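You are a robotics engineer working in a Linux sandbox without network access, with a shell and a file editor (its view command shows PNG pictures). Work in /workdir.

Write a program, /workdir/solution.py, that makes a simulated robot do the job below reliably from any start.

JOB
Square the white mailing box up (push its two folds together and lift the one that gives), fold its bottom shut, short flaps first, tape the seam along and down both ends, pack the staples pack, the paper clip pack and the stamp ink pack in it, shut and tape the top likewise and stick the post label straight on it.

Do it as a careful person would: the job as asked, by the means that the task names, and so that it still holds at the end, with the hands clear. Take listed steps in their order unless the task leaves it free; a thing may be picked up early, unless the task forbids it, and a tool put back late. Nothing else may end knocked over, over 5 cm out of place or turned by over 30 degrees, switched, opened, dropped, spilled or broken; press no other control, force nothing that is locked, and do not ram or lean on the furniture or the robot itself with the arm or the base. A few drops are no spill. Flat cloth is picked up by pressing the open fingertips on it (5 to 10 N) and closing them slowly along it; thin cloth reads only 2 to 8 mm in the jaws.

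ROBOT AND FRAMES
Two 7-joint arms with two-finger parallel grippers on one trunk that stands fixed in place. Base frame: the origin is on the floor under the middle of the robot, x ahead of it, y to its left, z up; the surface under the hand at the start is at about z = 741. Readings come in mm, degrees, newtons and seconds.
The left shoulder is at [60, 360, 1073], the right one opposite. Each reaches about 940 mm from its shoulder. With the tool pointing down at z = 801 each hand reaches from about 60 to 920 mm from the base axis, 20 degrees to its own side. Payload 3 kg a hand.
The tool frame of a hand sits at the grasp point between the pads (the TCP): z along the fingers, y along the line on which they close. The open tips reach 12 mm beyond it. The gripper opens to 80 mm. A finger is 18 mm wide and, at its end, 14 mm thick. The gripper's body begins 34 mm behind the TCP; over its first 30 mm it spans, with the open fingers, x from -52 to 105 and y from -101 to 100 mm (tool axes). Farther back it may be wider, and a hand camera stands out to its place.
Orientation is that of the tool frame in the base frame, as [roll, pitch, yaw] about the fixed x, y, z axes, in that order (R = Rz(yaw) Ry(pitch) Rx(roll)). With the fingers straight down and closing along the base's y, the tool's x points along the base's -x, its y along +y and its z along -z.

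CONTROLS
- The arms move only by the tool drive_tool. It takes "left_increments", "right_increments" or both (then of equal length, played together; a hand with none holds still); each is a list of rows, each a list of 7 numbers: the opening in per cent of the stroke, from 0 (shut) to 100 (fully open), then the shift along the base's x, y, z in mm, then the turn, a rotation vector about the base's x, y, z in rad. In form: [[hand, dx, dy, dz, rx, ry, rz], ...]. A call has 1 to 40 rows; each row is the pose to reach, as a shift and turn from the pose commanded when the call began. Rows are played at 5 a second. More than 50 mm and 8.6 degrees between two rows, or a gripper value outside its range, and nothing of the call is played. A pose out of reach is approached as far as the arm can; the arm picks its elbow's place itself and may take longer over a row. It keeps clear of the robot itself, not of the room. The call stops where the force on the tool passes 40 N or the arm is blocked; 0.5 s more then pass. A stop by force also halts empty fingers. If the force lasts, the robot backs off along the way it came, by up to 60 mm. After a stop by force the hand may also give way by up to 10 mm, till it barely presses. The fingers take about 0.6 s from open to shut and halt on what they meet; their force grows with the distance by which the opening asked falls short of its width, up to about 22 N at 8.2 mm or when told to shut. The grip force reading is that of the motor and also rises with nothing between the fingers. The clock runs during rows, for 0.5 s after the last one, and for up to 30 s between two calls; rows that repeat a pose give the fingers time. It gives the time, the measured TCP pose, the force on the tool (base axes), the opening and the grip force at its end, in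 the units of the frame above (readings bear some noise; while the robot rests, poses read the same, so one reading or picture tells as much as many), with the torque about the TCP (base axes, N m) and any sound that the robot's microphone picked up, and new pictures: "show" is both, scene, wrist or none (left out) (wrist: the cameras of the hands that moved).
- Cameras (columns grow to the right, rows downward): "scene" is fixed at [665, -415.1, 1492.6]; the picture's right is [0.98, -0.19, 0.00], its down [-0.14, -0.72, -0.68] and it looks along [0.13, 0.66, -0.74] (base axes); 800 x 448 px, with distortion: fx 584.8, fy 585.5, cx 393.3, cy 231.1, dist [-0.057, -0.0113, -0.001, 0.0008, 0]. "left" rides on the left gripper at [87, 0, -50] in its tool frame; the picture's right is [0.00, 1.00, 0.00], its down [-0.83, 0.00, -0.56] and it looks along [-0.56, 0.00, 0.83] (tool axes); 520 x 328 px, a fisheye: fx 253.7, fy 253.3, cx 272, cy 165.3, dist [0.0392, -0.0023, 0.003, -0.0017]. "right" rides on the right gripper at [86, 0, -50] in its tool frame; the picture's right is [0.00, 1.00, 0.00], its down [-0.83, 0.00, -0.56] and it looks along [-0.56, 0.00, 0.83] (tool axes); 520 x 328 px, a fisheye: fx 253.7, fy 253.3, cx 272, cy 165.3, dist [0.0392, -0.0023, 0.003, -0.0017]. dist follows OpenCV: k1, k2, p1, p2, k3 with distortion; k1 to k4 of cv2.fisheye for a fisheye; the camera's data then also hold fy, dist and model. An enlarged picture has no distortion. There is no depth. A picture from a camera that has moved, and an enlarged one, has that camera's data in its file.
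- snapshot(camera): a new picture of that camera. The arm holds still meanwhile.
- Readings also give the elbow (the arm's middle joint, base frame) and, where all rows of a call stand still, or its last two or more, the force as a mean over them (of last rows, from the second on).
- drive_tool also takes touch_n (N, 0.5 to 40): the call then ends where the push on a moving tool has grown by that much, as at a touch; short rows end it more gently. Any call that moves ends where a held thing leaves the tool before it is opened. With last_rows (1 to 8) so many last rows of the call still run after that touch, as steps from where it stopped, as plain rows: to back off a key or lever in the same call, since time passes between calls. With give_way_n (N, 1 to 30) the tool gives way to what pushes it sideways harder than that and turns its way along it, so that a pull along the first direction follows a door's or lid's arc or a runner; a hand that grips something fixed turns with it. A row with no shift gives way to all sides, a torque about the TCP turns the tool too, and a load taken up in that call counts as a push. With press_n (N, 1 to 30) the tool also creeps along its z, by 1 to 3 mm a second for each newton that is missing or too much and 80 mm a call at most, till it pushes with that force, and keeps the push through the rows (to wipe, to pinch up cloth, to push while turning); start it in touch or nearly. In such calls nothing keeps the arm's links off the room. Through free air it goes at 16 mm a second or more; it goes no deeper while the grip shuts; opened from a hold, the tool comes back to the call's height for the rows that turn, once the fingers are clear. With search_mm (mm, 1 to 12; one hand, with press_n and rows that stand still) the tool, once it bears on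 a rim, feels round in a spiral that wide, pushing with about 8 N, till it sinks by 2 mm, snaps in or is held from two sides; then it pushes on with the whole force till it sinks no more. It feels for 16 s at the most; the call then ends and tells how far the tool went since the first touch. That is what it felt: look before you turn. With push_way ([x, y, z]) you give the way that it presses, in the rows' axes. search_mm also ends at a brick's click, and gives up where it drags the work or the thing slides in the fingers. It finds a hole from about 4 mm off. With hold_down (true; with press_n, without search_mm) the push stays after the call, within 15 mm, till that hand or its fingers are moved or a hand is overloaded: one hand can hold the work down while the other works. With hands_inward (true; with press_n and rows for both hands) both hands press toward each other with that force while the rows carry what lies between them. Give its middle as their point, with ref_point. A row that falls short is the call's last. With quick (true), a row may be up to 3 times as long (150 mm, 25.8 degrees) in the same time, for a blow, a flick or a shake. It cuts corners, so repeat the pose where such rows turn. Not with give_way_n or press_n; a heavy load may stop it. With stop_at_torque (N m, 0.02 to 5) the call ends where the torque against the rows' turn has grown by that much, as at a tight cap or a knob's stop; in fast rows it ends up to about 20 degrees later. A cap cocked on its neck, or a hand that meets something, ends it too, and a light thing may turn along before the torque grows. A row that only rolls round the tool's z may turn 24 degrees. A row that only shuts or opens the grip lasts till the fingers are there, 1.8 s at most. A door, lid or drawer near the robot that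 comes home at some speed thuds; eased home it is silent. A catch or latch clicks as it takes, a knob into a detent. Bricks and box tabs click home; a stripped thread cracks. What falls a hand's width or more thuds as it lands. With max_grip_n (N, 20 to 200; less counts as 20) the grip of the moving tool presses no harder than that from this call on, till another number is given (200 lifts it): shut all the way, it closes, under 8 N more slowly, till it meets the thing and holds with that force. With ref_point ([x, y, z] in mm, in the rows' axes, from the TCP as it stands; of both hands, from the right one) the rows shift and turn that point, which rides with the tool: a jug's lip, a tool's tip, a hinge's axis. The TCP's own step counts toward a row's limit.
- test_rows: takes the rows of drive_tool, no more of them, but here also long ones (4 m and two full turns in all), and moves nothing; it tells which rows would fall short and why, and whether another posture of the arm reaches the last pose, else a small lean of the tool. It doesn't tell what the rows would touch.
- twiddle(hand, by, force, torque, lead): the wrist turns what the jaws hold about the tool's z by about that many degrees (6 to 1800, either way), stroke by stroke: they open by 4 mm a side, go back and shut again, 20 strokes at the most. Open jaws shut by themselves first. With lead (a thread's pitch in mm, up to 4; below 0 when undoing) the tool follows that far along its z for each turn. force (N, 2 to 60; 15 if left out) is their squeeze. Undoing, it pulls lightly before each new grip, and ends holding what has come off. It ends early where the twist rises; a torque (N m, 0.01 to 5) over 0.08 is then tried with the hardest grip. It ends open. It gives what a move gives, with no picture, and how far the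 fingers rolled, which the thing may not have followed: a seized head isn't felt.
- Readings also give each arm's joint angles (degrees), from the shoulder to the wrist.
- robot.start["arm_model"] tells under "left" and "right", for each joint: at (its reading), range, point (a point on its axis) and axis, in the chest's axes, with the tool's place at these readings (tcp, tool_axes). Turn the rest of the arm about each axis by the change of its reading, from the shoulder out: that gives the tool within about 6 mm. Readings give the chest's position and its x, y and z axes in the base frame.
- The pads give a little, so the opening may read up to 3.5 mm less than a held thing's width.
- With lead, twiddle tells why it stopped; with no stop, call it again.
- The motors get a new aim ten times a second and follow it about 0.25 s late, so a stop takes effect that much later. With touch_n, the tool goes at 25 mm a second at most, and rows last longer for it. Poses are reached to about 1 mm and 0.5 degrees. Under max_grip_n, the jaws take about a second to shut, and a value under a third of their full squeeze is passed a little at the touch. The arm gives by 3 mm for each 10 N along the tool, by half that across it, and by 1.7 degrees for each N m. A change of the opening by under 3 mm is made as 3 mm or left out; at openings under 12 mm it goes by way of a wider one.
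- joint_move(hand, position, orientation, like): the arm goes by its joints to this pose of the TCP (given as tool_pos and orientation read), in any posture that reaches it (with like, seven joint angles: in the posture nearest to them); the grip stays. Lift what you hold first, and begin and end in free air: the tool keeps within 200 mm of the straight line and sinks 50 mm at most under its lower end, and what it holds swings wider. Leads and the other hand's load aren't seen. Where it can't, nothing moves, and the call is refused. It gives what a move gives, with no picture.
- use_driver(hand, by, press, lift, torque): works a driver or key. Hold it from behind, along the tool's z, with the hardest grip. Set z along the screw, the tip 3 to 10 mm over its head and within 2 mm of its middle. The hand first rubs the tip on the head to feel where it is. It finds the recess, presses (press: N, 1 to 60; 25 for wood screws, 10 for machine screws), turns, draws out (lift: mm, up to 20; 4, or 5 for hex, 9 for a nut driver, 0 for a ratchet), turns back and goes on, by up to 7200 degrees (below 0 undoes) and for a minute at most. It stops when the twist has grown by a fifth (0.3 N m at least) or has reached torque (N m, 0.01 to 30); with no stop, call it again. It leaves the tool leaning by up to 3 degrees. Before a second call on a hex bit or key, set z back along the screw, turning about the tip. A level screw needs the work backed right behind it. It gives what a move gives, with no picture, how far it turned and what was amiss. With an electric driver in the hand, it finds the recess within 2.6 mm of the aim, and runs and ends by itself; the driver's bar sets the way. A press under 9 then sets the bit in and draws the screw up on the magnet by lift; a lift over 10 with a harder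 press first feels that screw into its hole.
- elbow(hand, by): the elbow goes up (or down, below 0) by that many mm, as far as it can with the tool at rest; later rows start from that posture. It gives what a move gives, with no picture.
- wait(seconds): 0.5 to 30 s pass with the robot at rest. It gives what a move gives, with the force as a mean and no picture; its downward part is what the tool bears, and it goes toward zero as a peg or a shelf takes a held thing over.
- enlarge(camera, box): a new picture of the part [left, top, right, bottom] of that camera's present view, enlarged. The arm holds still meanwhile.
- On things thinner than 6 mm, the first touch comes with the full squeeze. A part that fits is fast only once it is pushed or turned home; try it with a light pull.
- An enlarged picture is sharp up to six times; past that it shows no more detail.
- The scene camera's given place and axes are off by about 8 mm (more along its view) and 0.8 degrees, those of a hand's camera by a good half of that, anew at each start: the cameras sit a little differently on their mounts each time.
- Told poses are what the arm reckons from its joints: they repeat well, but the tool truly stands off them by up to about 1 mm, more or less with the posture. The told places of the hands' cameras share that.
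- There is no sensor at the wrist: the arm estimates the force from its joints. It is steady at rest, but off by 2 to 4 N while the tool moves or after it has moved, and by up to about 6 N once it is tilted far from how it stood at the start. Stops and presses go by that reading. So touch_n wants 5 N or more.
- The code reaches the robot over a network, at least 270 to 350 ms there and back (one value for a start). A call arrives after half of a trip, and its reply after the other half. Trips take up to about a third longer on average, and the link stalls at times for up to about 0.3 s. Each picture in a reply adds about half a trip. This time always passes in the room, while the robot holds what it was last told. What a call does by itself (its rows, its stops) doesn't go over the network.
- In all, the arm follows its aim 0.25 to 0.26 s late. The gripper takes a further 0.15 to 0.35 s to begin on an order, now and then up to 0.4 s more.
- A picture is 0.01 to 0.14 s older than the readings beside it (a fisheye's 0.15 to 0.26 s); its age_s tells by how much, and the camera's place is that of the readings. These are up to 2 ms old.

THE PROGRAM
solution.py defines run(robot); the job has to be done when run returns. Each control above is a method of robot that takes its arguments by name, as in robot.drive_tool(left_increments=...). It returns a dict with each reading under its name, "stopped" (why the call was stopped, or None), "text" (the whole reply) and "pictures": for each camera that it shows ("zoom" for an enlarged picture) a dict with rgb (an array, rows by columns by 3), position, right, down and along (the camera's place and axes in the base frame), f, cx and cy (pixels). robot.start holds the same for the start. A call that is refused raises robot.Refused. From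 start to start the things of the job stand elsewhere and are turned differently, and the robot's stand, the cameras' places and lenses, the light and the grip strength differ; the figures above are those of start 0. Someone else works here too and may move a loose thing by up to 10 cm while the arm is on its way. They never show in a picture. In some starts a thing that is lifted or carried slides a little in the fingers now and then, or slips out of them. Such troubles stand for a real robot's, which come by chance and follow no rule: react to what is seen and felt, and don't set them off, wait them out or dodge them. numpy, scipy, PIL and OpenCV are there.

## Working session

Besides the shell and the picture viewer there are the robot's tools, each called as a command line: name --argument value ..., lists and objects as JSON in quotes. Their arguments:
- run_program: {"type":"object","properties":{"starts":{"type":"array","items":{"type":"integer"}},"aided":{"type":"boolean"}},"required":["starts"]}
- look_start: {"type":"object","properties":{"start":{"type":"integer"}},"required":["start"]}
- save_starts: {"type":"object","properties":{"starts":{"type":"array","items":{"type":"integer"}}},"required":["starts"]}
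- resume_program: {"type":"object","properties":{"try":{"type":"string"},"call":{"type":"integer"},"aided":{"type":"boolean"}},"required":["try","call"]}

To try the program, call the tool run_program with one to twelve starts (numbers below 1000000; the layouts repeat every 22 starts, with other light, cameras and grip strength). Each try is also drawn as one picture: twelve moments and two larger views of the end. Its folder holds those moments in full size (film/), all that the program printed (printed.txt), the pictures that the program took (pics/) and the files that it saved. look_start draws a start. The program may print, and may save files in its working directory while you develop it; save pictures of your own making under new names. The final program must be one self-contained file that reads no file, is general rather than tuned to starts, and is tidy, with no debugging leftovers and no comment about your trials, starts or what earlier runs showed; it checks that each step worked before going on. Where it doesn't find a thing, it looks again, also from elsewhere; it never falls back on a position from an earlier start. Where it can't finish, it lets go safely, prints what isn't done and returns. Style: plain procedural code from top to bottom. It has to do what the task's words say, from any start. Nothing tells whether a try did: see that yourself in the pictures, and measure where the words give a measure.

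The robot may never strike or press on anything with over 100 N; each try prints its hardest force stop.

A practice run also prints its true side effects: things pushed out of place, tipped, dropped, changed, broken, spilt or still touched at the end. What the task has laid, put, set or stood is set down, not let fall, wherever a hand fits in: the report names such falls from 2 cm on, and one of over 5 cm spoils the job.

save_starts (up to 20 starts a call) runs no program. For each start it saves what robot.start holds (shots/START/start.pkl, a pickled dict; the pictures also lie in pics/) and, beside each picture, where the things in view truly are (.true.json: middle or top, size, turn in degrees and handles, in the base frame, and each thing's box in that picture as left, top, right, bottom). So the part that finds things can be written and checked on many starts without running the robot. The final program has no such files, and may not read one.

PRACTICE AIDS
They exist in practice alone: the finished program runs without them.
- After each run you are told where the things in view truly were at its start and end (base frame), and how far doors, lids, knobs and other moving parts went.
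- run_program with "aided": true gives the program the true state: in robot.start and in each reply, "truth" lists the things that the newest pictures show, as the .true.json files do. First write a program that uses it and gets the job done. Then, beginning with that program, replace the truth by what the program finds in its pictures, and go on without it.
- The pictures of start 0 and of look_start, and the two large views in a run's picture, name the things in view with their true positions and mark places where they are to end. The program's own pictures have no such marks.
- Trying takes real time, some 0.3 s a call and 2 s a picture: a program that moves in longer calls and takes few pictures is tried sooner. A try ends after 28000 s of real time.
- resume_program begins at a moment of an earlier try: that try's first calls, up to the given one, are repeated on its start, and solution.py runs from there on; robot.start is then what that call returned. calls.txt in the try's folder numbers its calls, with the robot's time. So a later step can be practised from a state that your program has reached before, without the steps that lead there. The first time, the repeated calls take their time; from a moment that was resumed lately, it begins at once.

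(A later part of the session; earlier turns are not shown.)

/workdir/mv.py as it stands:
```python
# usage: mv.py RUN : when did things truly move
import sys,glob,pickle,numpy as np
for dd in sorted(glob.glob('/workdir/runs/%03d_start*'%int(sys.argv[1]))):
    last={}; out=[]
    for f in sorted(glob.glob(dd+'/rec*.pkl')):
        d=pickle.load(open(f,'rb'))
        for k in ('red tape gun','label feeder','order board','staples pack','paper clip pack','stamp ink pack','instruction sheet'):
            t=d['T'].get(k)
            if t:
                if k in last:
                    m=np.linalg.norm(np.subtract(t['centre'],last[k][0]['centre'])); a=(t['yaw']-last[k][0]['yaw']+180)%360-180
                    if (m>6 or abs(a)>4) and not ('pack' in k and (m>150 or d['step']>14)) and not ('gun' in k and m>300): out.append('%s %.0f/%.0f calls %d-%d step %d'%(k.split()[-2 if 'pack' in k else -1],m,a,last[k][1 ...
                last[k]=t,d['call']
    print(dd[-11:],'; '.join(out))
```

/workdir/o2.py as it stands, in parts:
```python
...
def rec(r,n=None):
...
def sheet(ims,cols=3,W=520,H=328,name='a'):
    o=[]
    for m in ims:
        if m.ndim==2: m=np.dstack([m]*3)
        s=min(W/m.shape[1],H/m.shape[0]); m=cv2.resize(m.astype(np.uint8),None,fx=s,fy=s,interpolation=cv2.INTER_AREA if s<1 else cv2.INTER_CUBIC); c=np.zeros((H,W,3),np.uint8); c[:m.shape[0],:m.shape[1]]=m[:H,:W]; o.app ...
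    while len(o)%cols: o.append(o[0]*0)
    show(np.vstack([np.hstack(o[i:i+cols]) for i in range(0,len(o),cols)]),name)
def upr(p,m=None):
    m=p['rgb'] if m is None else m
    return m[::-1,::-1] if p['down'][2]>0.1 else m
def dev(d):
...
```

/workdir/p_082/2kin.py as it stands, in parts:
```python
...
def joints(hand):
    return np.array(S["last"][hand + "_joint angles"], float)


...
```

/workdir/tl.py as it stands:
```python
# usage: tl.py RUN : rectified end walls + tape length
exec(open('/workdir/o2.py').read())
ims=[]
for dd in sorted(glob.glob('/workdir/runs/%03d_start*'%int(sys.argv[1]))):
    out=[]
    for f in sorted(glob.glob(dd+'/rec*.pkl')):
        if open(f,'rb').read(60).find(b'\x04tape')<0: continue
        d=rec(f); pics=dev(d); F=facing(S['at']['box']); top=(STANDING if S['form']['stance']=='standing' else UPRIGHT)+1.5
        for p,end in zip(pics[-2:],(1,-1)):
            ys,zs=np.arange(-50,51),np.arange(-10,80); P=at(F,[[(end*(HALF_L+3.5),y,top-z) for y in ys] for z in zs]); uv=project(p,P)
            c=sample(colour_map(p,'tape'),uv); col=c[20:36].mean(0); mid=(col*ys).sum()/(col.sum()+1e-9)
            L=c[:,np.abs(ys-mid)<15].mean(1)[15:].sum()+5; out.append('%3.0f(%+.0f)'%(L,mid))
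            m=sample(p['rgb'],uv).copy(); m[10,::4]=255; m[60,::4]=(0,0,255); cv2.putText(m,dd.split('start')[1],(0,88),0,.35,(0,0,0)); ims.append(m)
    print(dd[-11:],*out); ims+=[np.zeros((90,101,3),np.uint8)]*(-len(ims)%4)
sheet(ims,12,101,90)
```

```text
truly, at the start (base frame, mm): staples pack middle [685.0, 530.0, 767.0], turned -70.0 degrees; white mailing box inside top [646.0, 195.0, 820.0], turned -92.0 degrees; paper clip pack middle [772.0, 555.0, 764.0], turned -80.0 degrees; stamp ink pack middle [755.0, 451.0, 767.0], turned 14.0 degrees; post label middle [904.0, -104.0, 816.0], turned -93.0 degrees; white mailing box back bottom flap middle [596.0, 47.0, 752.0], turned to 0.0 degrees (shut 90.0, open 0.0); white mailing box right bottom flap middle [598.0, 12.0, 746.0], turned to -0.0 degrees (shut 90.0, open 0.0); white mailing box back wall middle [685.0, 44.0, 752.0], turned to 178.0 degrees (shut 90.0, open 0.0); white mailing box right wall middle [683.0, 8.0, 746.0], turned to 2.0 degrees (shut 90.0, open 0.0); white mailing box back top flap middle [773.0, 40.0, 752.0], turned to 0.0 degrees (shut 90.0, open 0.0); white mailing box front bottom flap middle [601.0, 197.0, 743.0], turned to 0.0 degrees (shut 90.0, open 0.0); white mailing box right top flap middle [768.0, 5.0, 746.0], turned to -0.0 degrees (shut 90.0, open 0.0); white mailing box left bottom flap middle [607.0, 232.0, 750.0], turned to 0.0 degrees (shut 90.0, open 0.0); white mailing box left wall middle [692.0, 229.0, 750.0], turned to 2.0 degrees (shut 90.0, open 0.0); white mailing box front top flap middle [779.0, 190.0, 743.0], turned to 0.0 degrees (shut 90.0, open 0.0); white mailing box left top flap middle [776.0, 225.0, 750.0], turned to 0.0 degrees (shut 90.0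, open 0.0)
truly, at the end (base frame, mm): white mailing box middle [642.0, 168.0, 794.0], turned -2.0 degrees; post label middle [642.0, 133.0, 846.0], turned -92.0 degrees; red tape gun middle [720.0, -214.0, 770.0], turned -75.0 degrees; white mailing box left top flap middle [568.0, 96.0, 839.0], turned to 92.0 degrees (shut 90.0, open 0.0); white mailing box back top flap middle [644.0, 53.0, 844.0], turned to 90.3 degrees (shut 90.0, open 0.0); white mailing box back wall middle [642.0, 15.0, 794.0], turned to 92.5 degrees (shut 90.0, open 0.0); white mailing box front top flap middle [640.0, 130.0, 844.0], turned to 90.3 degrees (shut 90.0, open 0.0); white mailing box left wall middle [530.0, 95.0, 794.0], turned to 87.5 degrees (shut 90.0, open 0.0)
truly, parts that move: white mailing box back bottom flap turns from 90 (shut) to 0 (open) degrees: 0 at the start, 0 to 90.4 on the way, 90 at the end; white mailing box right bottom flap turns from 90 (shut) to 0 (open) degrees: -0 at the start, -0.2 to 152.7 on the way, 89.7 at the end; white mailing box back wall turns from 90 (shut) to 0 (open) degrees: 178 at the start, 45 to 178 on the way, 92.5 at the end; white mailing box right wall turns from 90 (shut) to 0 (open) degrees: 2 at the start, 2 to 135 on the way, 87.5 at the end; white mailing box back top flap turns from 90 (shut) to 0 (open) degrees: 0 at the start, -107.1 to 90.4 on the way, 90.3 at the end; white mailing box front bottom flap turns from 90 (shut) to 0 (open) degrees: 0 at the start, 0 to 90.4 on the way, 90 at the end; white mailing box right top flap turns from 90 (shut) to 0 (open) degrees: -0 at the start, -0 to 154 on the way, 93.4 at the end; white mailing box left bottom flap turns from 90 (shut) to 0 (open) degrees: 0 at the start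, 0 to 152.7 on the way, 89.8 at the end
end: step 20 calls 677 clock 1401 real 1472

start 127: the program ran to its end; ended at 1506 s after 710 calls; force stops 0; side effects: none; picture: runs/083_start127/film.png
truly, at the start (base frame, mm): white mailing box middle [729.0, -132.0, 740.0], turned -100.0 degrees; staples pack middle [804.0, 198.0, 763.0], turned -87.0 degrees; white mailing box inside top [685.0, -125.0, 817.0], turned -100.0 degrees; paper clip pack middle [894.0, 196.0, 761.0], turned -97.0 degrees; stamp ink pack middle [848.0, 102.0, 764.0], turned -3.0 degrees; post label middle [760.0, -489.0, 813.0], turned -105.0 degrees; white mailing box back bottom flap middle [615.0, -264.0, 748.0], turned to 0.1 degrees (shut 90.0, open 0.0); white mailing box back wall middle [702.0, -280.0, 749.0], turned to 178.0 degrees (shut 90.0, open 0.0); white mailing box right wall middle [696.0, -314.0, 742.0], turned to 2.0 degrees (shut 90.0, open 0.0); white mailing box front bottom flap middle [642.0, -116.0, 740.0], turned to 0.0 degrees (shut 90.0, open 0.0); white mailing box left bottom flap middle [652.0, -82.0, 747.0], turned to 0.0 degrees (shut 90.0, open 0.0); white mailing box back top flap middle [790.0, -296.0, 749.0], turned to 0.0 degrees (shut 90.0, open 0.0); white mailing box left wall middle [735.0, -98.0, 747.0], turned to 2.0 degrees (shut 90.0, open 0.0); white mailing box right top flap middle [780.0, -329.0, 742.0], turned to -0.0 degrees (shut 90.0, open 0.0); order board middle [849.0, 157.0, 742.0], turned -91.0 degrees; white mailing box front top flap middle [816.0, -148.0, 740.0], turned to 0.0 degrees (shut 90.0, open 0.0)
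truly, at the end (base frame, mm): white mailing box middle [638.0, -16.0, 790.0], turned 3.0 degrees; post label middle [641.0, -49.0, 843.0], turned -87.0 degrees; red tape gun middle [610.0, -501.0, 767.0], turned -88.0 degrees; white mailing box front top flap middle [640.0, -54.0, 841.0], turned to 90.4 degrees (shut 90.0, open 0.0); white mailing box left top flap middle [571.0, -95.0, 835.0], turned to 93.6 degrees (shut 90.0, open 0.0); white mailing box back top flap middle [649.0, -131.0, 841.0], turned to 90.3 degrees (shut 90.0, open 0.0); white mailing box left wall middle [533.0, -99.0, 790.0], turned to 87.9 degrees (shut 90.0, open 0.0); white mailing box back wall middle [651.0, -169.0, 790.0], turned to 92.1 degrees (shut 90.0, open 0.0)
truly, parts that move: white mailing box back bottom flap turns from 90 (shut) to 0 (open) degrees: 0.1 at the start, 0.1 to 90.5 on the way, 90 at the end; white mailing box back wall turns from 90 (shut) to 0 (open) degrees: 178 at the start, 45 to 178 on the way, 92.1 at the end; white mailing box right wall turns from 90 (shut) to 0 (open) degrees: 2 at the start, 2 to 135 on the way, 87.9 at the end; white mailing box front bottom flap turns from 90 (shut) to 0 (open) degrees: 0 at the start, 0 to 90.4 on the way, 90.2 at the end; white mailing box left bottom flap turns from 90 (shut) to 0 (open) degrees: 0 at the start, 0 to 151.5 on the way, 89.9 at the end; white mailing box back top flap turns from 90 (shut) to 0 (open) degrees: 0 at the start, -113 to 90.4 on the way, 90.3 at the end; white mailing box left wall turns from 90 (shut) to 0 (open) degrees: 2 at the start, 2 to 135 on the way, 87.9 at the end; white mailing box right top flap turns from 90 (shut) to 0 (open) degrees: -0 at the start, -1 to 153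 on the way, 92.7 at the end
Could not pack the stamp ink pack: the jaws missed the stamp ink pack.
  call 456
end: step 20 calls 706 clock 1496 real 1470

start 128: the program ran to its end; ended at 1454 s after 679 calls; force stops 0; side effects: none; picture: runs/083_start128/film.png
truly, at the start (base frame, mm): staples pack middle [827.0, 184.0, 756.0], turned -97.0 degrees; white mailing box inside top [679.0, -99.0, 809.0], turned -118.0 degrees; paper clip pack middle [915.0, 166.0, 754.0], turned -107.0 degrees; stamp ink pack middle [852.0, 82.0, 757.0], turned -13.0 degrees; post label middle [763.0, -500.0, 806.0], turned -121.0 degrees; white mailing box back wall middle [649.0, -253.0, 742.0], turned to 178.0 degrees (shut 90.0, open 0.0); white mailing box right bottom flap middle [557.0, -244.0, 735.0], turned to -0.0 degrees (shut 90.0, open 0.0); white mailing box back bottom flap middle [570.0, -211.0, 742.0], turned to 0.0 degrees (shut 90.0, open 0.0); white mailing box back top flap middle [727.0, -294.0, 742.0], turned to 0.0 degrees (shut 90.0, open 0.0); red tape gun middle [570.0, -497.0, 760.0], turned -92.0 degrees; label feeder middle [791.0, -517.0, 768.0], turned -121.0 degrees; white mailing box front bottom flap middle [640.0, -79.0, 733.0], turned to 0.0 degrees (shut 90.0, open 0.0); white mailing box front top flap middle [797.0, -162.0, 733.0], turned to 0.0 degrees (shut 90.0, open 0.0); white mailing box left wall middle [735.0, -89.0, 739.0], turned to 2.0 degrees (shut 90.0, open 0.0); white mailing box left bottom flap middle [660.0, -49.0, 739.0], turned to 0.0 degrees (shut 90.0, open 0.0); white mailing box left top flap middle [810.0, -129.0, 739.0], turned to 0.0 degrees (shut 90.0, open 0.0)
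truly, at the end (base frame, mm): white mailing box middle [658.0, -171.0, 783.0], turned 173.0 degrees; post label middle [668.0, -52.0, 836.0], turned -97.0 degrees; red tape gun middle [570.0, -496.0, 760.0], turned -92.0 degrees; white mailing box back top flap middle [666.0, -56.0, 834.0], turned to 90.3 degrees (shut 90.0, open 0.0); white mailing box back wall middle [670.0, -18.0, 783.0], turned to 92.5 degrees (shut 90.0, open 0.0); white mailing box front top flap middle [662.0, -133.0, 834.0], turned to 90.3 degrees (shut 90.0, open 0.0); white mailing box right top flap middle [591.0, -84.0, 828.0], turned to 93.4 degrees (shut 90.0, open 0.0); white mailing box right wall middle [553.0, -81.0, 783.0], turned to 87.5 degrees (shut 90.0, open 0.0)
truly, parts that move: white mailing box back wall turns from 90 (shut) to 0 (open) degrees: 178 at the start, 45 to 178 on the way, 92.5 at the end; white mailing box right bottom flap turns from 90 (shut) to 0 (open) degrees: -0 at the start, -0.1 to 153 on the way, 89.9 at the end; white mailing box back bottom flap turns from 90 (shut) to 0 (open) degrees: 0 at the start, 0 to 90.4 on the way, 90 at the end; white mailing box back top flap turns from 90 (shut) to 0 (open) degrees: 0 at the start, -106.3 to 90.4 on the way, 90.3 at the end; white mailing box front bottom flap turns from 90 (shut) to 0 (open) degrees: 0 at the start, 0 to 90.4 on the way, 90 at the end; white mailing box front top flap turns from 90 (shut) to 0 (open) degrees: 0 at the start, -109.8 to 90.4 on the way, 90.3 at the end; white mailing box left wall turns from 90 (shut) to 0 (open) degrees: 2 at the start, 2 to 135 on the way, 87.5 at the end; white mailing box left bottom flap turns from 90 (shut) to 0 (open) degrees: 0 at the start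, 0 to 152.5 on the way, 89.7 at the end
end: step 20 calls 674 clock 1443 real 1467

start 129: the program ran to its end; ended at 1476 s after 710 calls; force stops 0; side effects: none; picture: runs/083_start129/film.png
truly, at the start (base frame, mm): white mailing box middle [717.0, -62.0, 739.0], turned -83.0 degrees; staples pack middle [779.0, 219.0, 762.0], turned -90.0 degrees; white mailing box inside top [672.0, -67.0, 815.0], turned -83.0 degrees; paper clip pack middle [869.0, 212.0, 760.0], turned -100.0 degrees; stamp ink pack middle [817.0, 121.0, 763.0], turned -6.0 degrees; post label middle [795.0, -413.0, 812.0], turned -121.0 degrees; white mailing box back bottom flap middle [647.0, -222.0, 748.0], turned to 0.0 degrees (shut 90.0, open 0.0); white mailing box back wall middle [736.0, -211.0, 748.0], turned to 178.0 degrees (shut 90.0, open 0.0); white mailing box front bottom flap middle [629.0, -73.0, 739.0], turned to 0.0 degrees (shut 90.0, open 0.0); white mailing box left bottom flap middle [628.0, -38.0, 745.0], turned to 0.0 degrees (shut 90.0, open 0.0); white mailing box back top flap middle [824.0, -199.0, 748.0], turned to 0.0 degrees (shut 90.0, open 0.0); white mailing box left wall middle [712.0, -27.0, 745.0], turned to 2.0 degrees (shut 90.0, open 0.0); white mailing box front top flap middle [805.0, -51.0, 739.0], turned to 0.0 degrees (shut 90.0, open 0.0); white mailing box left top flap middle [797.0, -16.0, 745.0], turned to 0.0 degrees (shut 90.0, open 0.0); red tape gun middle [602.0, -484.0, 766.0], turned -97.0 degrees; label feeder middle [823.0, -430.0, 774.0], turned -121.0 degrees
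truly, at the end (base frame, mm): white mailing box middle [664.0, 14.0, 789.0], turned -15.0 degrees; post label middle [657.0, -19.0, 842.0], turned -105.0 degrees; red tape gun middle [604.0, -483.0, 766.0], turned -97.0 degrees; white mailing box back top flap middle [638.0, -99.0, 840.0], turned to 90.4 degrees (shut 90.0, open 0.0); white mailing box left top flap middle [575.0, -41.0, 834.0], turned to 92.7 degrees (shut 90.0, open 0.0); white mailing box back wall middle [628.0, -136.0, 789.0], turned to 91.5 degrees (shut 90.0, open 0.0); white mailing box front top flap middle [654.0, -23.0, 840.0], turned to 90.4 degrees (shut 90.0, open 0.0); white mailing box left wall middle [538.0, -32.0, 789.0], turned to 88.5 degrees (shut 90.0, open 0.0)
truly, parts that move: white mailing box back bottom flap turns from 90 (shut) to 0 (open) degrees: 0 at the start, 0 to 90.5 on the way, 90 at the end; white mailing box back wall turns from 90 (shut) to 0 (open) degrees: 178 at the start, 45 to 178 on the way, 91.5 at the end; white mailing box front bottom flap turns from 90 (shut) to 0 (open) degrees: 0 at the start, 0 to 90.4 on the way, 90 at the end; white mailing box left bottom flap turns from 90 (shut) to 0 (open) degrees: 0 at the start, 0 to 152 on the way, 89.9 at the end; white mailing box back top flap turns from 90 (shut) to 0 (open) degrees: 0 at the start, -119.4 to 90.5 on the way, 90.4 at the end; white mailing box left wall turns from 90 (shut) to 0 (open) degrees: 2 at the start, 2 to 135 on the way, 88.5 at the end; white mailing box front top flap turns from 90 (shut) to 0 (open) degrees: 0 at the start, -106 to 90.5 on the way, 90.4 at the end; white mailing box left top flap turns from 90 (shut) to 0 (open) degrees: 0 at the start, 0 to 153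 on the way, 92.7 at the end
end: step 20 calls 704 clock 1464 real 1500

start 130: the program ran to its end; ended at 1515 s after 719 calls; force stops 0; side effects: none; picture: runs/083_start130/film.png
truly, at the start (base frame, mm): staples pack middle [799.0, 211.0, 774.0], turned -95.0 degrees; white mailing box inside top [671.0, -47.0, 827.0], turned -95.0 degrees; paper clip pack middle [887.0, 197.0, 771.0], turned -105.0 degrees; stamp ink pack middle [828.0, 110.0, 774.0], turned -11.0 degrees; post label middle [767.0, -404.0, 823.0], turned -71.0 degrees; white mailing box back bottom flap middle [613.0, -192.0, 759.0], turned to 0.0 degrees (shut 90.0, open 0.0); white mailing box back wall middle [701.0, -200.0, 759.0], turned to 178.0 degrees (shut 90.0, open 0.0); white mailing box left bottom flap middle [634.0, -8.0, 756.0], turned to 0.0 degrees (shut 90.0, open 0.0); white mailing box front bottom flap middle [627.0, -43.0, 750.0], turned to 0.0 degrees (shut 90.0, open 0.0); white mailing box back top flap middle [790.0, -208.0, 759.0], turned to 0.0 degrees (shut 90.0, open 0.0); red tape gun middle [620.0, -454.0, 777.0], turned -95.0 degrees; label feeder middle [798.0, -394.0, 786.0], turned -71.0 degrees; white mailing box left wall middle [718.0, -16.0, 756.0], turned to 2.0 degrees (shut 90.0, open 0.0); white mailing box front top flap middle [803.0, -59.0, 750.0], turned to 0.0 degrees (shut 90.0, open 0.0); white mailing box left top flap middle [803.0, -24.0, 756.0], turned to 0.0 degrees (shut 90.0, open 0.0); order board middle [837.0, 164.0, 752.0], turned -99.0 degrees
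truly, at the end (base frame, mm): white mailing box middle [672.0, 13.0, 800.0], turned -14.0 degrees; post label middle [663.0, -22.0, 853.0], turned -104.0 degrees; red tape gun middle [622.0, -453.0, 777.0], turned -95.0 degrees; white mailing box back top flap middle [645.0, -100.0, 851.0], turned to 90.5 degrees (shut 90.0, open 0.0); white mailing box left top flap middle [583.0, -43.0, 845.0], turned to 93.1 degrees (shut 90.0, open 0.0); white mailing box back wall middle [636.0, -137.0, 801.0], turned to 90.9 degrees (shut 90.0, open 0.0); white mailing box front top flap middle [662.0, -24.0, 851.0], turned to 90.5 degrees (shut 90.0, open 0.0); white mailing box left wall middle [545.0, -34.0, 801.0], turned to 89.1 degrees (shut 90.0, open 0.0)
truly, parts that move: white mailing box back bottom flap turns from 90 (shut) to 0 (open) degrees: 0 at the start, 0 to 90.6 on the way, 90 at the end; white mailing box back wall turns from 90 (shut) to 0 (open) degrees: 178 at the start, 45 to 178 on the way, 90.9 at the end; white mailing box left bottom flap turns from 90 (shut) to 0 (open) degrees: 0 at the start, 0 to 153.2 on the way, 90.1 at the end; white mailing box front bottom flap turns from 90 (shut) to 0 (open) degrees: 0 at the start, 0 to 90.5 on the way, 90.1 at the end; white mailing box back top flap turns from 90 (shut) to 0 (open) degrees: 0 at the start, -106.7 to 90.6 on the way, 90.5 at the end; white mailing box left wall turns from 90 (shut) to 0 (open) degrees: 2 at the start, 2 to 135 on the way, 89.1 at the end; white mailing box front top flap turns from 90 (shut) to 0 (open) degrees: 0 at the start, -106 to 90.6 on the way, 90.5 at the end; white mailing box left top flap turns from 90 (shut) to 0 (open) degrees: 0 at the start, 0 to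 152.8 on the way, 93.1 at the end
end: step 20 calls 715 clock 1505 real 1526

start 131: the program ran to its end; ended at 1675 s after 760 calls; force stops 0; side effects: none; picture: runs/083_start131/film.png
truly, at the start (base frame, mm): white mailing box middle [702.0, -38.0, 732.0], turned -76.0 degrees; staples pack middle [785.0, 278.0, 756.0], turned -81.0 degrees; white mailing box inside top [659.0, -49.0, 809.0], turned -76.0 degrees; paper clip pack middle [875.0, 287.0, 753.0], turned -91.0 degrees; stamp ink pack middle [839.0, 188.0, 756.0], turned 3.0 degrees; post label middle [832.0, -365.0, 805.0], turned -70.0 degrees; white mailing box back bottom flap middle [651.0, -204.0, 741.0], turned to 0.2 degrees (shut 90.0, open 0.0); white mailing box back wall middle [738.0, -183.0, 741.0], turned to 178.0 degrees (shut 90.0, open 0.0); white mailing box front bottom flap middle [616.0, -59.0, 732.0], turned to 0.0 degrees (shut 90.0, open 0.0); red tape gun middle [681.0, -433.0, 759.0], turned -87.0 degrees; white mailing box left bottom flap middle [612.0, -24.0, 739.0], turned to 0.0 degrees (shut 90.0, open 0.0); white mailing box back top flap middle [824.0, -162.0, 741.0], turned to 0.0 degrees (shut 90.0, open 0.0); label feeder middle [863.0, -354.0, 768.0], turned -70.0 degrees; white mailing box left wall middle [694.0, -4.0, 739.0], turned to 2.0 degrees (shut 90.0, open 0.0); white mailing box front top flap middle [789.0, -17.0, 732.0], turned to 0.0 degrees (shut 90.0, open 0.0); white mailing box left top flap middle [777.0, 16.0, 739.0], turned to 0.0 degrees (shut 90.0, open 0.0)
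truly, at the end (base frame, mm): white mailing box middle [678.0, 44.0, 782.0], turned -11.0 degrees; post label middle [669.0, 11.0, 835.0], turned -101.0 degrees; red tape gun middle [681.0, -430.0, 759.0], turned -87.0 degrees; white mailing box left top flap middle [593.0, -18.0, 827.0], turned to 93.7 degrees (shut 90.0, open 0.0); white mailing box back top flap middle [659.0, -70.0, 833.0], turned to 90.5 degrees (shut 90.0, open 0.0); white mailing box back wall middle [652.0, -108.0, 783.0], turned to 91.2 degrees (shut 90.0, open 0.0); white mailing box front top flap middle [671.0, 6.0, 833.0], turned to 90.4 degrees (shut 90.0, open 0.0); white mailing box left wall middle [555.0, -11.0, 783.0], turned to 88.8 degrees (shut 90.0, open 0.0)
truly, parts that move: white mailing box back bottom flap turns from 90 (shut) to 0 (open) degrees: 0.2 at the start, 0.1 to 90.6 on the way, 90 at the end; white mailing box back wall turns from 90 (shut) to 0 (open) degrees: 178 at the start, 45 to 178 on the way, 91.2 at the end; white mailing box front bottom flap turns from 90 (shut) to 0 (open) degrees: 0 at the start, 0 to 90.5 on the way, 90.3 at the end; white mailing box left bottom flap turns from 90 (shut) to 0 (open) degrees: 0 at the start, 0 to 153.2 on the way, 90.1 at the end; white mailing box back top flap turns from 90 (shut) to 0 (open) degrees: 0 at the start, -108.1 to 90.6 on the way, 90.5 at the end; white mailing box left wall turns from 90 (shut) to 0 (open) degrees: 2 at the start, 2 to 135 on the way, 88.8 at the end; white mailing box front top flap turns from 90 (shut) to 0 (open) degrees: 0 at the start, -106.8 to 90.5 on the way, 90.4 at the end; white mailing box left top flap turns from 90 (shut) to 0 (open) degrees: 0 at the start, 0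 to 154.4 on the way, 93.7 at the end
Could not put the tape gun back: the tape gun has slipped out of the jaws.
  call 282
end: step 20 calls 755 clock 1665 real 1723

start 132: the program ran to its end; ended at 1476 s after 693 calls; force stops 0; side effects: none; picture: runs/083_start132/film.png
truly, at the start (base frame, mm): white mailing box middle [712.0, 249.0, 747.0], turned -83.0 degrees; staples pack middle [644.0, 546.0, 771.0], turned -72.0 degrees; white mailing box inside top [668.0, 244.0, 824.0], turned -83.0 degrees; paper clip pack middle [731.0, 568.0, 768.0], turned -82.0 degrees; stamp ink pack middle [711.0, 465.0, 771.0], turned 12.0 degrees; post label middle [859.0, -61.0, 820.0], turned -76.0 degrees; white mailing box right bottom flap middle [650.0, 55.0, 749.0], turned to -0.0 degrees (shut 90.0, open 0.0); white mailing box back bottom flap middle [642.0, 90.0, 756.0], turned to 0.0 degrees (shut 90.0, open 0.0); white mailing box right wall middle [734.0, 65.0, 749.0], turned to 2.0 degrees (shut 90.0, open 0.0); white mailing box back wall middle [730.0, 100.0, 756.0], turned to 178.0 degrees (shut 90.0, open 0.0); white mailing box front bottom flap middle [624.0, 238.0, 747.0], turned to 0.0 degrees (shut 90.0, open 0.0); red tape gun middle [756.0, -190.0, 774.0], turned -78.0 degrees; white mailing box right top flap middle [819.0, 76.0, 749.0], turned to -0.0 degrees (shut 90.0, open 0.0); white mailing box back top flap middle [818.0, 111.0, 756.0], turned to 0.0 degrees (shut 90.0, open 0.0); white mailing box left bottom flap middle [624.0, 274.0, 753.0], turned to 0.0 degrees (shut 90.0, open 0.0); order board middle [698.0, 518.0, 749.0], turned -76.0 degrees
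truly, at the end (base frame, mm): white mailing box middle [626.0, 42.0, 798.0], turned -178.0 degrees; post label middle [613.0, 160.0, 850.0], turned -88.0 degrees; red tape gun middle [756.0, -189.0, 774.0], turned -78.0 degrees; white mailing box front top flap middle [625.0, 80.0, 848.0], turned to 90.3 degrees (shut 90.0, open 0.0); white mailing box back top flap middle [616.0, 157.0, 848.0], turned to 90.4 degrees (shut 90.0, open 0.0); white mailing box right top flap middle [546.0, 117.0, 842.0], turned to 92.8 degrees (shut 90.0, open 0.0); white mailing box back wall middle [614.0, 195.0, 797.0], turned to 92.5 degrees (shut 90.0, open 0.0); white mailing box right wall middle [508.0, 114.0, 798.0], turned to 87.5 degrees (shut 90.0, open 0.0); order board middle [698.0, 518.0, 749.0], turned -76.0 degrees
truly, parts that move: white mailing box right bottom flap turns from 90 (shut) to 0 (open) degrees: -0 at the start, -0.2 to 153 on the way, 89.9 at the end; white mailing box back bottom flap turns from 90 (shut) to 0 (open) degrees: 0 at the start, 0 to 90.4 on the way, 90 at the end; white mailing box right wall turns from 90 (shut) to 0 (open) degrees: 2 at the start, 2 to 135 on the way, 87.5 at the end; white mailing box back wall turns from 90 (shut) to 0 (open) degrees: 178 at the start, 45 to 178 on the way, 92.5 at the end; white mailing box front bottom flap turns from 90 (shut) to 0 (open) degrees: 0 at the start, 0 to 90.4 on the way, 90 at the end; white mailing box right top flap turns from 90 (shut) to 0 (open) degrees: -0 at the start, -0 to 153.1 on the way, 92.8 at the end; white mailing box back top flap turns from 90 (shut) to 0 (open) degrees: 0 at the start, -108 to 90.4 on the way, 90.4 at the end; white mailing box left bottom flap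 turns from 90 (shut) to 0 (open) degrees: 0 at the start, 0 to 153.9 on the way, 90.4 at the end
end: step 20 calls 689 clock 1467 real 1479

start 133: the program ran to its end; ended at 1510 s after 728 calls; force stops 0; side effects: none; picture: runs/083_start133/film.png
truly, at the start (base frame, mm): white mailing box middle [711.0, -156.0, 740.0], turned -77.0 degrees; staples pack middle [808.0, 140.0, 763.0], turned -96.0 degrees; white mailing box inside top [667.0, -166.0, 816.0], turned -77.0 degrees; paper clip pack middle [896.0, 124.0, 761.0], turned -106.0 degrees; stamp ink pack middle [835.0, 38.0, 764.0], turned -12.0 degrees; post label middle [700.0, -484.0, 813.0], turned -121.0 degrees; white mailing box back bottom flap middle [659.0, -322.0, 749.0], turned to 0.0 degrees (shut 90.0, open 0.0); white mailing box front bottom flap middle [624.0, -176.0, 740.0], turned to 0.0 degrees (shut 90.0, open 0.0); white mailing box left bottom flap middle [620.0, -141.0, 746.0], turned to 0.0 degrees (shut 90.0, open 0.0); white mailing box back wall middle [745.0, -302.0, 749.0], turned to 178.0 degrees (shut 90.0, open 0.0); order board middle [845.0, 93.0, 742.0], turned -100.0 degrees; white mailing box left wall middle [703.0, -122.0, 746.0], turned to 2.0 degrees (shut 90.0, open 0.0); label feeder middle [728.0, -500.0, 775.0], turned -121.0 degrees; red tape gun middle [507.0, -531.0, 767.0], turned -101.0 degrees; white mailing box back top flap middle [832.0, -281.0, 749.0], turned to 0.0 degrees (shut 90.0, open 0.0); white mailing box left top flap middle [785.0, -102.0, 746.0], turned to 0.0 degrees (shut 90.0, open 0.0)
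truly, at the end (base frame, mm): white mailing box middle [629.0, -73.0, 790.0], turned -11.0 degrees; post label middle [624.0, -106.0, 843.0], turned -100.0 degrees; red tape gun middle [508.0, -534.0, 767.0], turned -101.0 degrees; white mailing box front top flap middle [622.0, -111.0, 841.0], turned to 90.4 degrees (shut 90.0, open 0.0); white mailing box back top flap middle [612.0, -188.0, 841.0], turned to 90.3 degrees (shut 90.0, open 0.0); white mailing box back wall middle [605.0, -225.0, 790.0], turned to 91.8 degrees (shut 90.0, open 0.0); white mailing box left top flap middle [545.0, -135.0, 835.0], turned to 93.0 degrees (shut 90.0, open 0.0); white mailing box left wall middle [507.0, -129.0, 790.0], turned to 88.2 degrees (shut 90.0, open 0.0)
truly, parts that move: white mailing box back bottom flap turns from 90 (shut) to 0 (open) degrees: 0 at the start, 0 to 90.5 on the way, 90 at the end; white mailing box front bottom flap turns from 90 (shut) to 0 (open) degrees: 0 at the start, 0 to 90.4 on the way, 90.1 at the end; white mailing box left bottom flap turns from 90 (shut) to 0 (open) degrees: 0 at the start, 0 to 152.3 on the way, 89.8 at the end; white mailing box back wall turns from 90 (shut) to 0 (open) degrees: 178 at the start, 45 to 178 on the way, 91.8 at the end; white mailing box left wall turns from 90 (shut) to 0 (open) degrees: 2 at the start, 2 to 135 on the way, 88.2 at the end; white mailing box back top flap turns from 90 (shut) to 0 (open) degrees: 0 at the start, -108.4 to 90.5 on the way, 90.3 at the end; white mailing box left top flap turns from 90 (shut) to 0 (open) degrees: 0 at the start, 0 to 153.3 on the way, 93 at the end; white mailing box front top flap turns from 90 (shut) to 0 (open) degrees: 0 at the start, -105.5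 to 90.5 on the way, 90.4 at the end
end: step 20 calls 723 clock 1498 real 1499

start 135: the program ran to its end; ended at 1489 s after 706 calls; force stops 1, the hardest at 40 N; side effects: none; picture: runs/083_start135/film.png
truly, at the start (base frame, mm): white mailing box middle [691.0, -114.0, 749.0], turned -101.0 degrees; staples pack middle [813.0, 150.0, 773.0], turned -97.0 degrees; white mailing box inside top [648.0, -105.0, 826.0], turned -101.0 degrees; paper clip pack middle [902.0, 133.0, 770.0], turned -107.0 degrees; stamp ink pack middle [839.0, 48.0, 773.0], turned -13.0 degrees; post label middle [753.0, -463.0, 823.0], turned -72.0 degrees; white mailing box back bottom flap middle [575.0, -243.0, 758.0], turned to 0.0 degrees (shut 90.0, open 0.0); white mailing box right bottom flap middle [572.0, -278.0, 752.0], turned to -0.0 degrees (shut 90.0, open 0.0); white mailing box back wall middle [662.0, -261.0, 758.0], turned to 178.0 degrees (shut 90.0, open 0.0); white mailing box right wall middle [655.0, -295.0, 752.0], turned to 2.0 degrees (shut 90.0, open 0.0); order board middle [850.0, 102.0, 751.0], turned -101.0 degrees; white mailing box left bottom flap middle [615.0, -63.0, 756.0], turned to 0.0 degrees (shut 90.0, open 0.0); white mailing box left wall middle [698.0, -79.0, 756.0], turned to 2.0 degrees (shut 90.0, open 0.0); white mailing box back top flap middle [749.0, -278.0, 758.0], turned to 0.0 degrees (shut 90.0, open 0.0); white mailing box right top flap middle [738.0, -312.0, 752.0], turned to -0.0 degrees (shut 90.0, open 0.0); white mailing box front bottom flap middle [604.0, -96.0, 749.0], turned to 0.0 degrees (shut 90.0, open 0.0)
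truly, at the end (base frame, mm): white mailing box middle [639.0, -197.0, 800.0], turned 170.0 degrees; post label middle [655.0, -79.0, 853.0], turned -99.0 degrees; red tape gun middle [560.0, -538.0, 776.0], turned -86.0 degrees; white mailing box back top flap middle [652.0, -83.0, 850.0], turned to 90.3 degrees (shut 90.0, open 0.0); white mailing box back wall middle [658.0, -45.0, 800.0], turned to 92.5 degrees (shut 90.0, open 0.0); white mailing box front top flap middle [645.0, -160.0, 850.0], turned to 90.3 degrees (shut 90.0, open 0.0); white mailing box right top flap middle [576.0, -107.0, 845.0], turned to 92.5 degrees (shut 90.0, open 0.0); white mailing box right wall middle [538.0, -102.0, 800.0], turned to 87.5 degrees (shut 90.0, open 0.0)
truly, parts that move: white mailing box back bottom flap turns from 90 (shut) to 0 (open) degrees: 0 at the start, 0 to 90.4 on the way, 90 at the end; white mailing box right bottom flap turns from 90 (shut) to 0 (open) degrees: -0 at the start, -0.1 to 153.2 on the way, 89.9 at the end; white mailing box back wall turns from 90 (shut) to 0 (open) degrees: 178 at the start, 45 to 178 on the way, 92.5 at the end; white mailing box right wall turns from 90 (shut) to 0 (open) degrees: 2 at the start, 2 to 135 on the way, 87.5 at the end; white mailing box left bottom flap turns from 90 (shut) to 0 (open) degrees: 0 at the start, 0 to 152.8 on the way, 89.8 at the end; white mailing box left wall turns from 90 (shut) to 0 (open) degrees: 2 at the start, 2 to 135 on the way, 87.5 at the end; white mailing box back top flap turns from 90 (shut) to 0 (open) degrees: 0 at the start, -105.7 to 90.4 on the way, 90.3 at the end; white mailing box right top flap turns from 90 (shut) to 0 (open) degrees: -0 at the start, -0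 to 152.6 on the way, 92.5 at the end
Could not square it up: stopped in row 34 (right hand): the force on the tool passed its limit at 40 N (the readings are from after the stop); the commanded pose is now the measured one.
  call 108
end: step 20 calls 702 clock 1480 real 1482
```

```bash
cd /workdir && cp -r p p_083; python3 tl.py 083 | cut -c1-60 | tr '\n' ';'; python3 mv.py 083 | grep calls; awk '/== 3 /,/== 4 /' runs/083_start135/log.txt | grep -v "^    \|^  File\|^$" | cut -c1-200 | head -14; python3 - <<'E'
exec(open('o2.py').read())
ims=[]
for r in ('83_135','80_101'):
  for n in range(15,24):
    d=rec(r,n)
    if d['kind']=='fail': ims+=[upr(p) for p in dev(d)]; print(joints('right'),joints('left'))
sheet(ims,3)
E
```

```text
83_start119  62(-2)  58(-1)  78(-8)  80(-1);83_start124  67(-7)  57(-1)  80(+3)  80(-0);83_start125  64(+5)  60(+0)  79(+5)  80(-0);83_start126  59(+0)  59(+0)  80(+1)  80(-0);83_start127  66(+5)  60(-1)  79(+5)  80(-0);83_start128  64(+5)  59(-1)  79(+3)  80(-1);83_start129  65(+3)  60(+0)  80(+2)  80(+0);83_start130  65(+4)  59(-0)  80(+2)  80(+0);83_start131  62(-2)  59(-1)  80(+3)  80(-0);83_start132  60(-0)  59(-0)  80(-1)  80(-0);83_start133  63(+3)  60(+1)  80(+3)  80(-1);83_start135  64(+4)  58(+0)  80(+1)  80(-0);83_start119 ink 72/4 calls 449-453 step 14
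83_start127 ink 81/0 calls 454-459 step 14
83_start131 gun 120/-28 calls 313-323 step 8; gun 247/53 calls 335-372 step 9
83_start135 ink 4/-5 calls 129-143 step 3
96  == 3 square it up call 96 clock 194 real 277 cpu 33
97  travel left [ 51.2  49.2 -28.7  87.6  28.1  50.5 -85.7] room 37
100  travel right [ -2.1  19.6   0.9 123.8  32.4  38.7 -18.7] room 50
106    check box rec 18 0.72 moved [ 1.2 -0.9 -0. ] err [-0.2 -0.5  0.9 -0.4] [24.  0. -0. -0.  0.] [ 0.  0. -0.  0.  0.]
108 !!   ! 108 drive_tool stopped in row 34 (right hand): the force on the tool passed its limit at 40 N (the readings are from after the stop); the commanded pose is now the measured on
108    File "solution.py", line 2047, in carry_out
<run_path>.Trouble: stopped in row 34 (right hand): the force on the tool passed its limit at 40 N (the readings are from after the stop); the commanded pose is now the measured one
108  at call 108 L [682.9  32.3 763.9] F[-0.1  0.1  0.1] w50.0 R [ 647.3 -214.   907.2] F[-0.3  0.7  0.3] w40.5 stopped in row 34 (right hand): the force on the tool passed its limit at 40 N (the read
111  baw=100 lw=80 rw=80
113  travel right [ 10.1  -9.1  -1.3 132.6   2.9  53.5 -40.9] room 41
116  travel left [ 33.1  20.2  -0.   94.5   3.1  62.4 -44.2] room 50
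120    locate box rec 20 0.70 moved [ 0.3 13.7 -2.2] err [-1.2  0.9  0.9 -0.5] [29.  0. -0. -0.  0.] [-0. -0.  0. -0.  0.]
121  travel left [ 49.8  49.1 -28.4  87.6  27.8  50.5 -88.9] room 35
124  travel right [ -4.3  17.3   5.5 126.   31.   36.8 -13.7] room 48
[  6.7  20.3   4.5 119.1  29.2  37.4  -3.7] [  30.7   51.5   -8.1   89.3   51.6   43.  -112.2]
[  6.   19.8   4.9 119.3  28.6  40.9 -12.4] [  34.6   44.    -7.3  104.3   61.9   32.2 -112.5]
```

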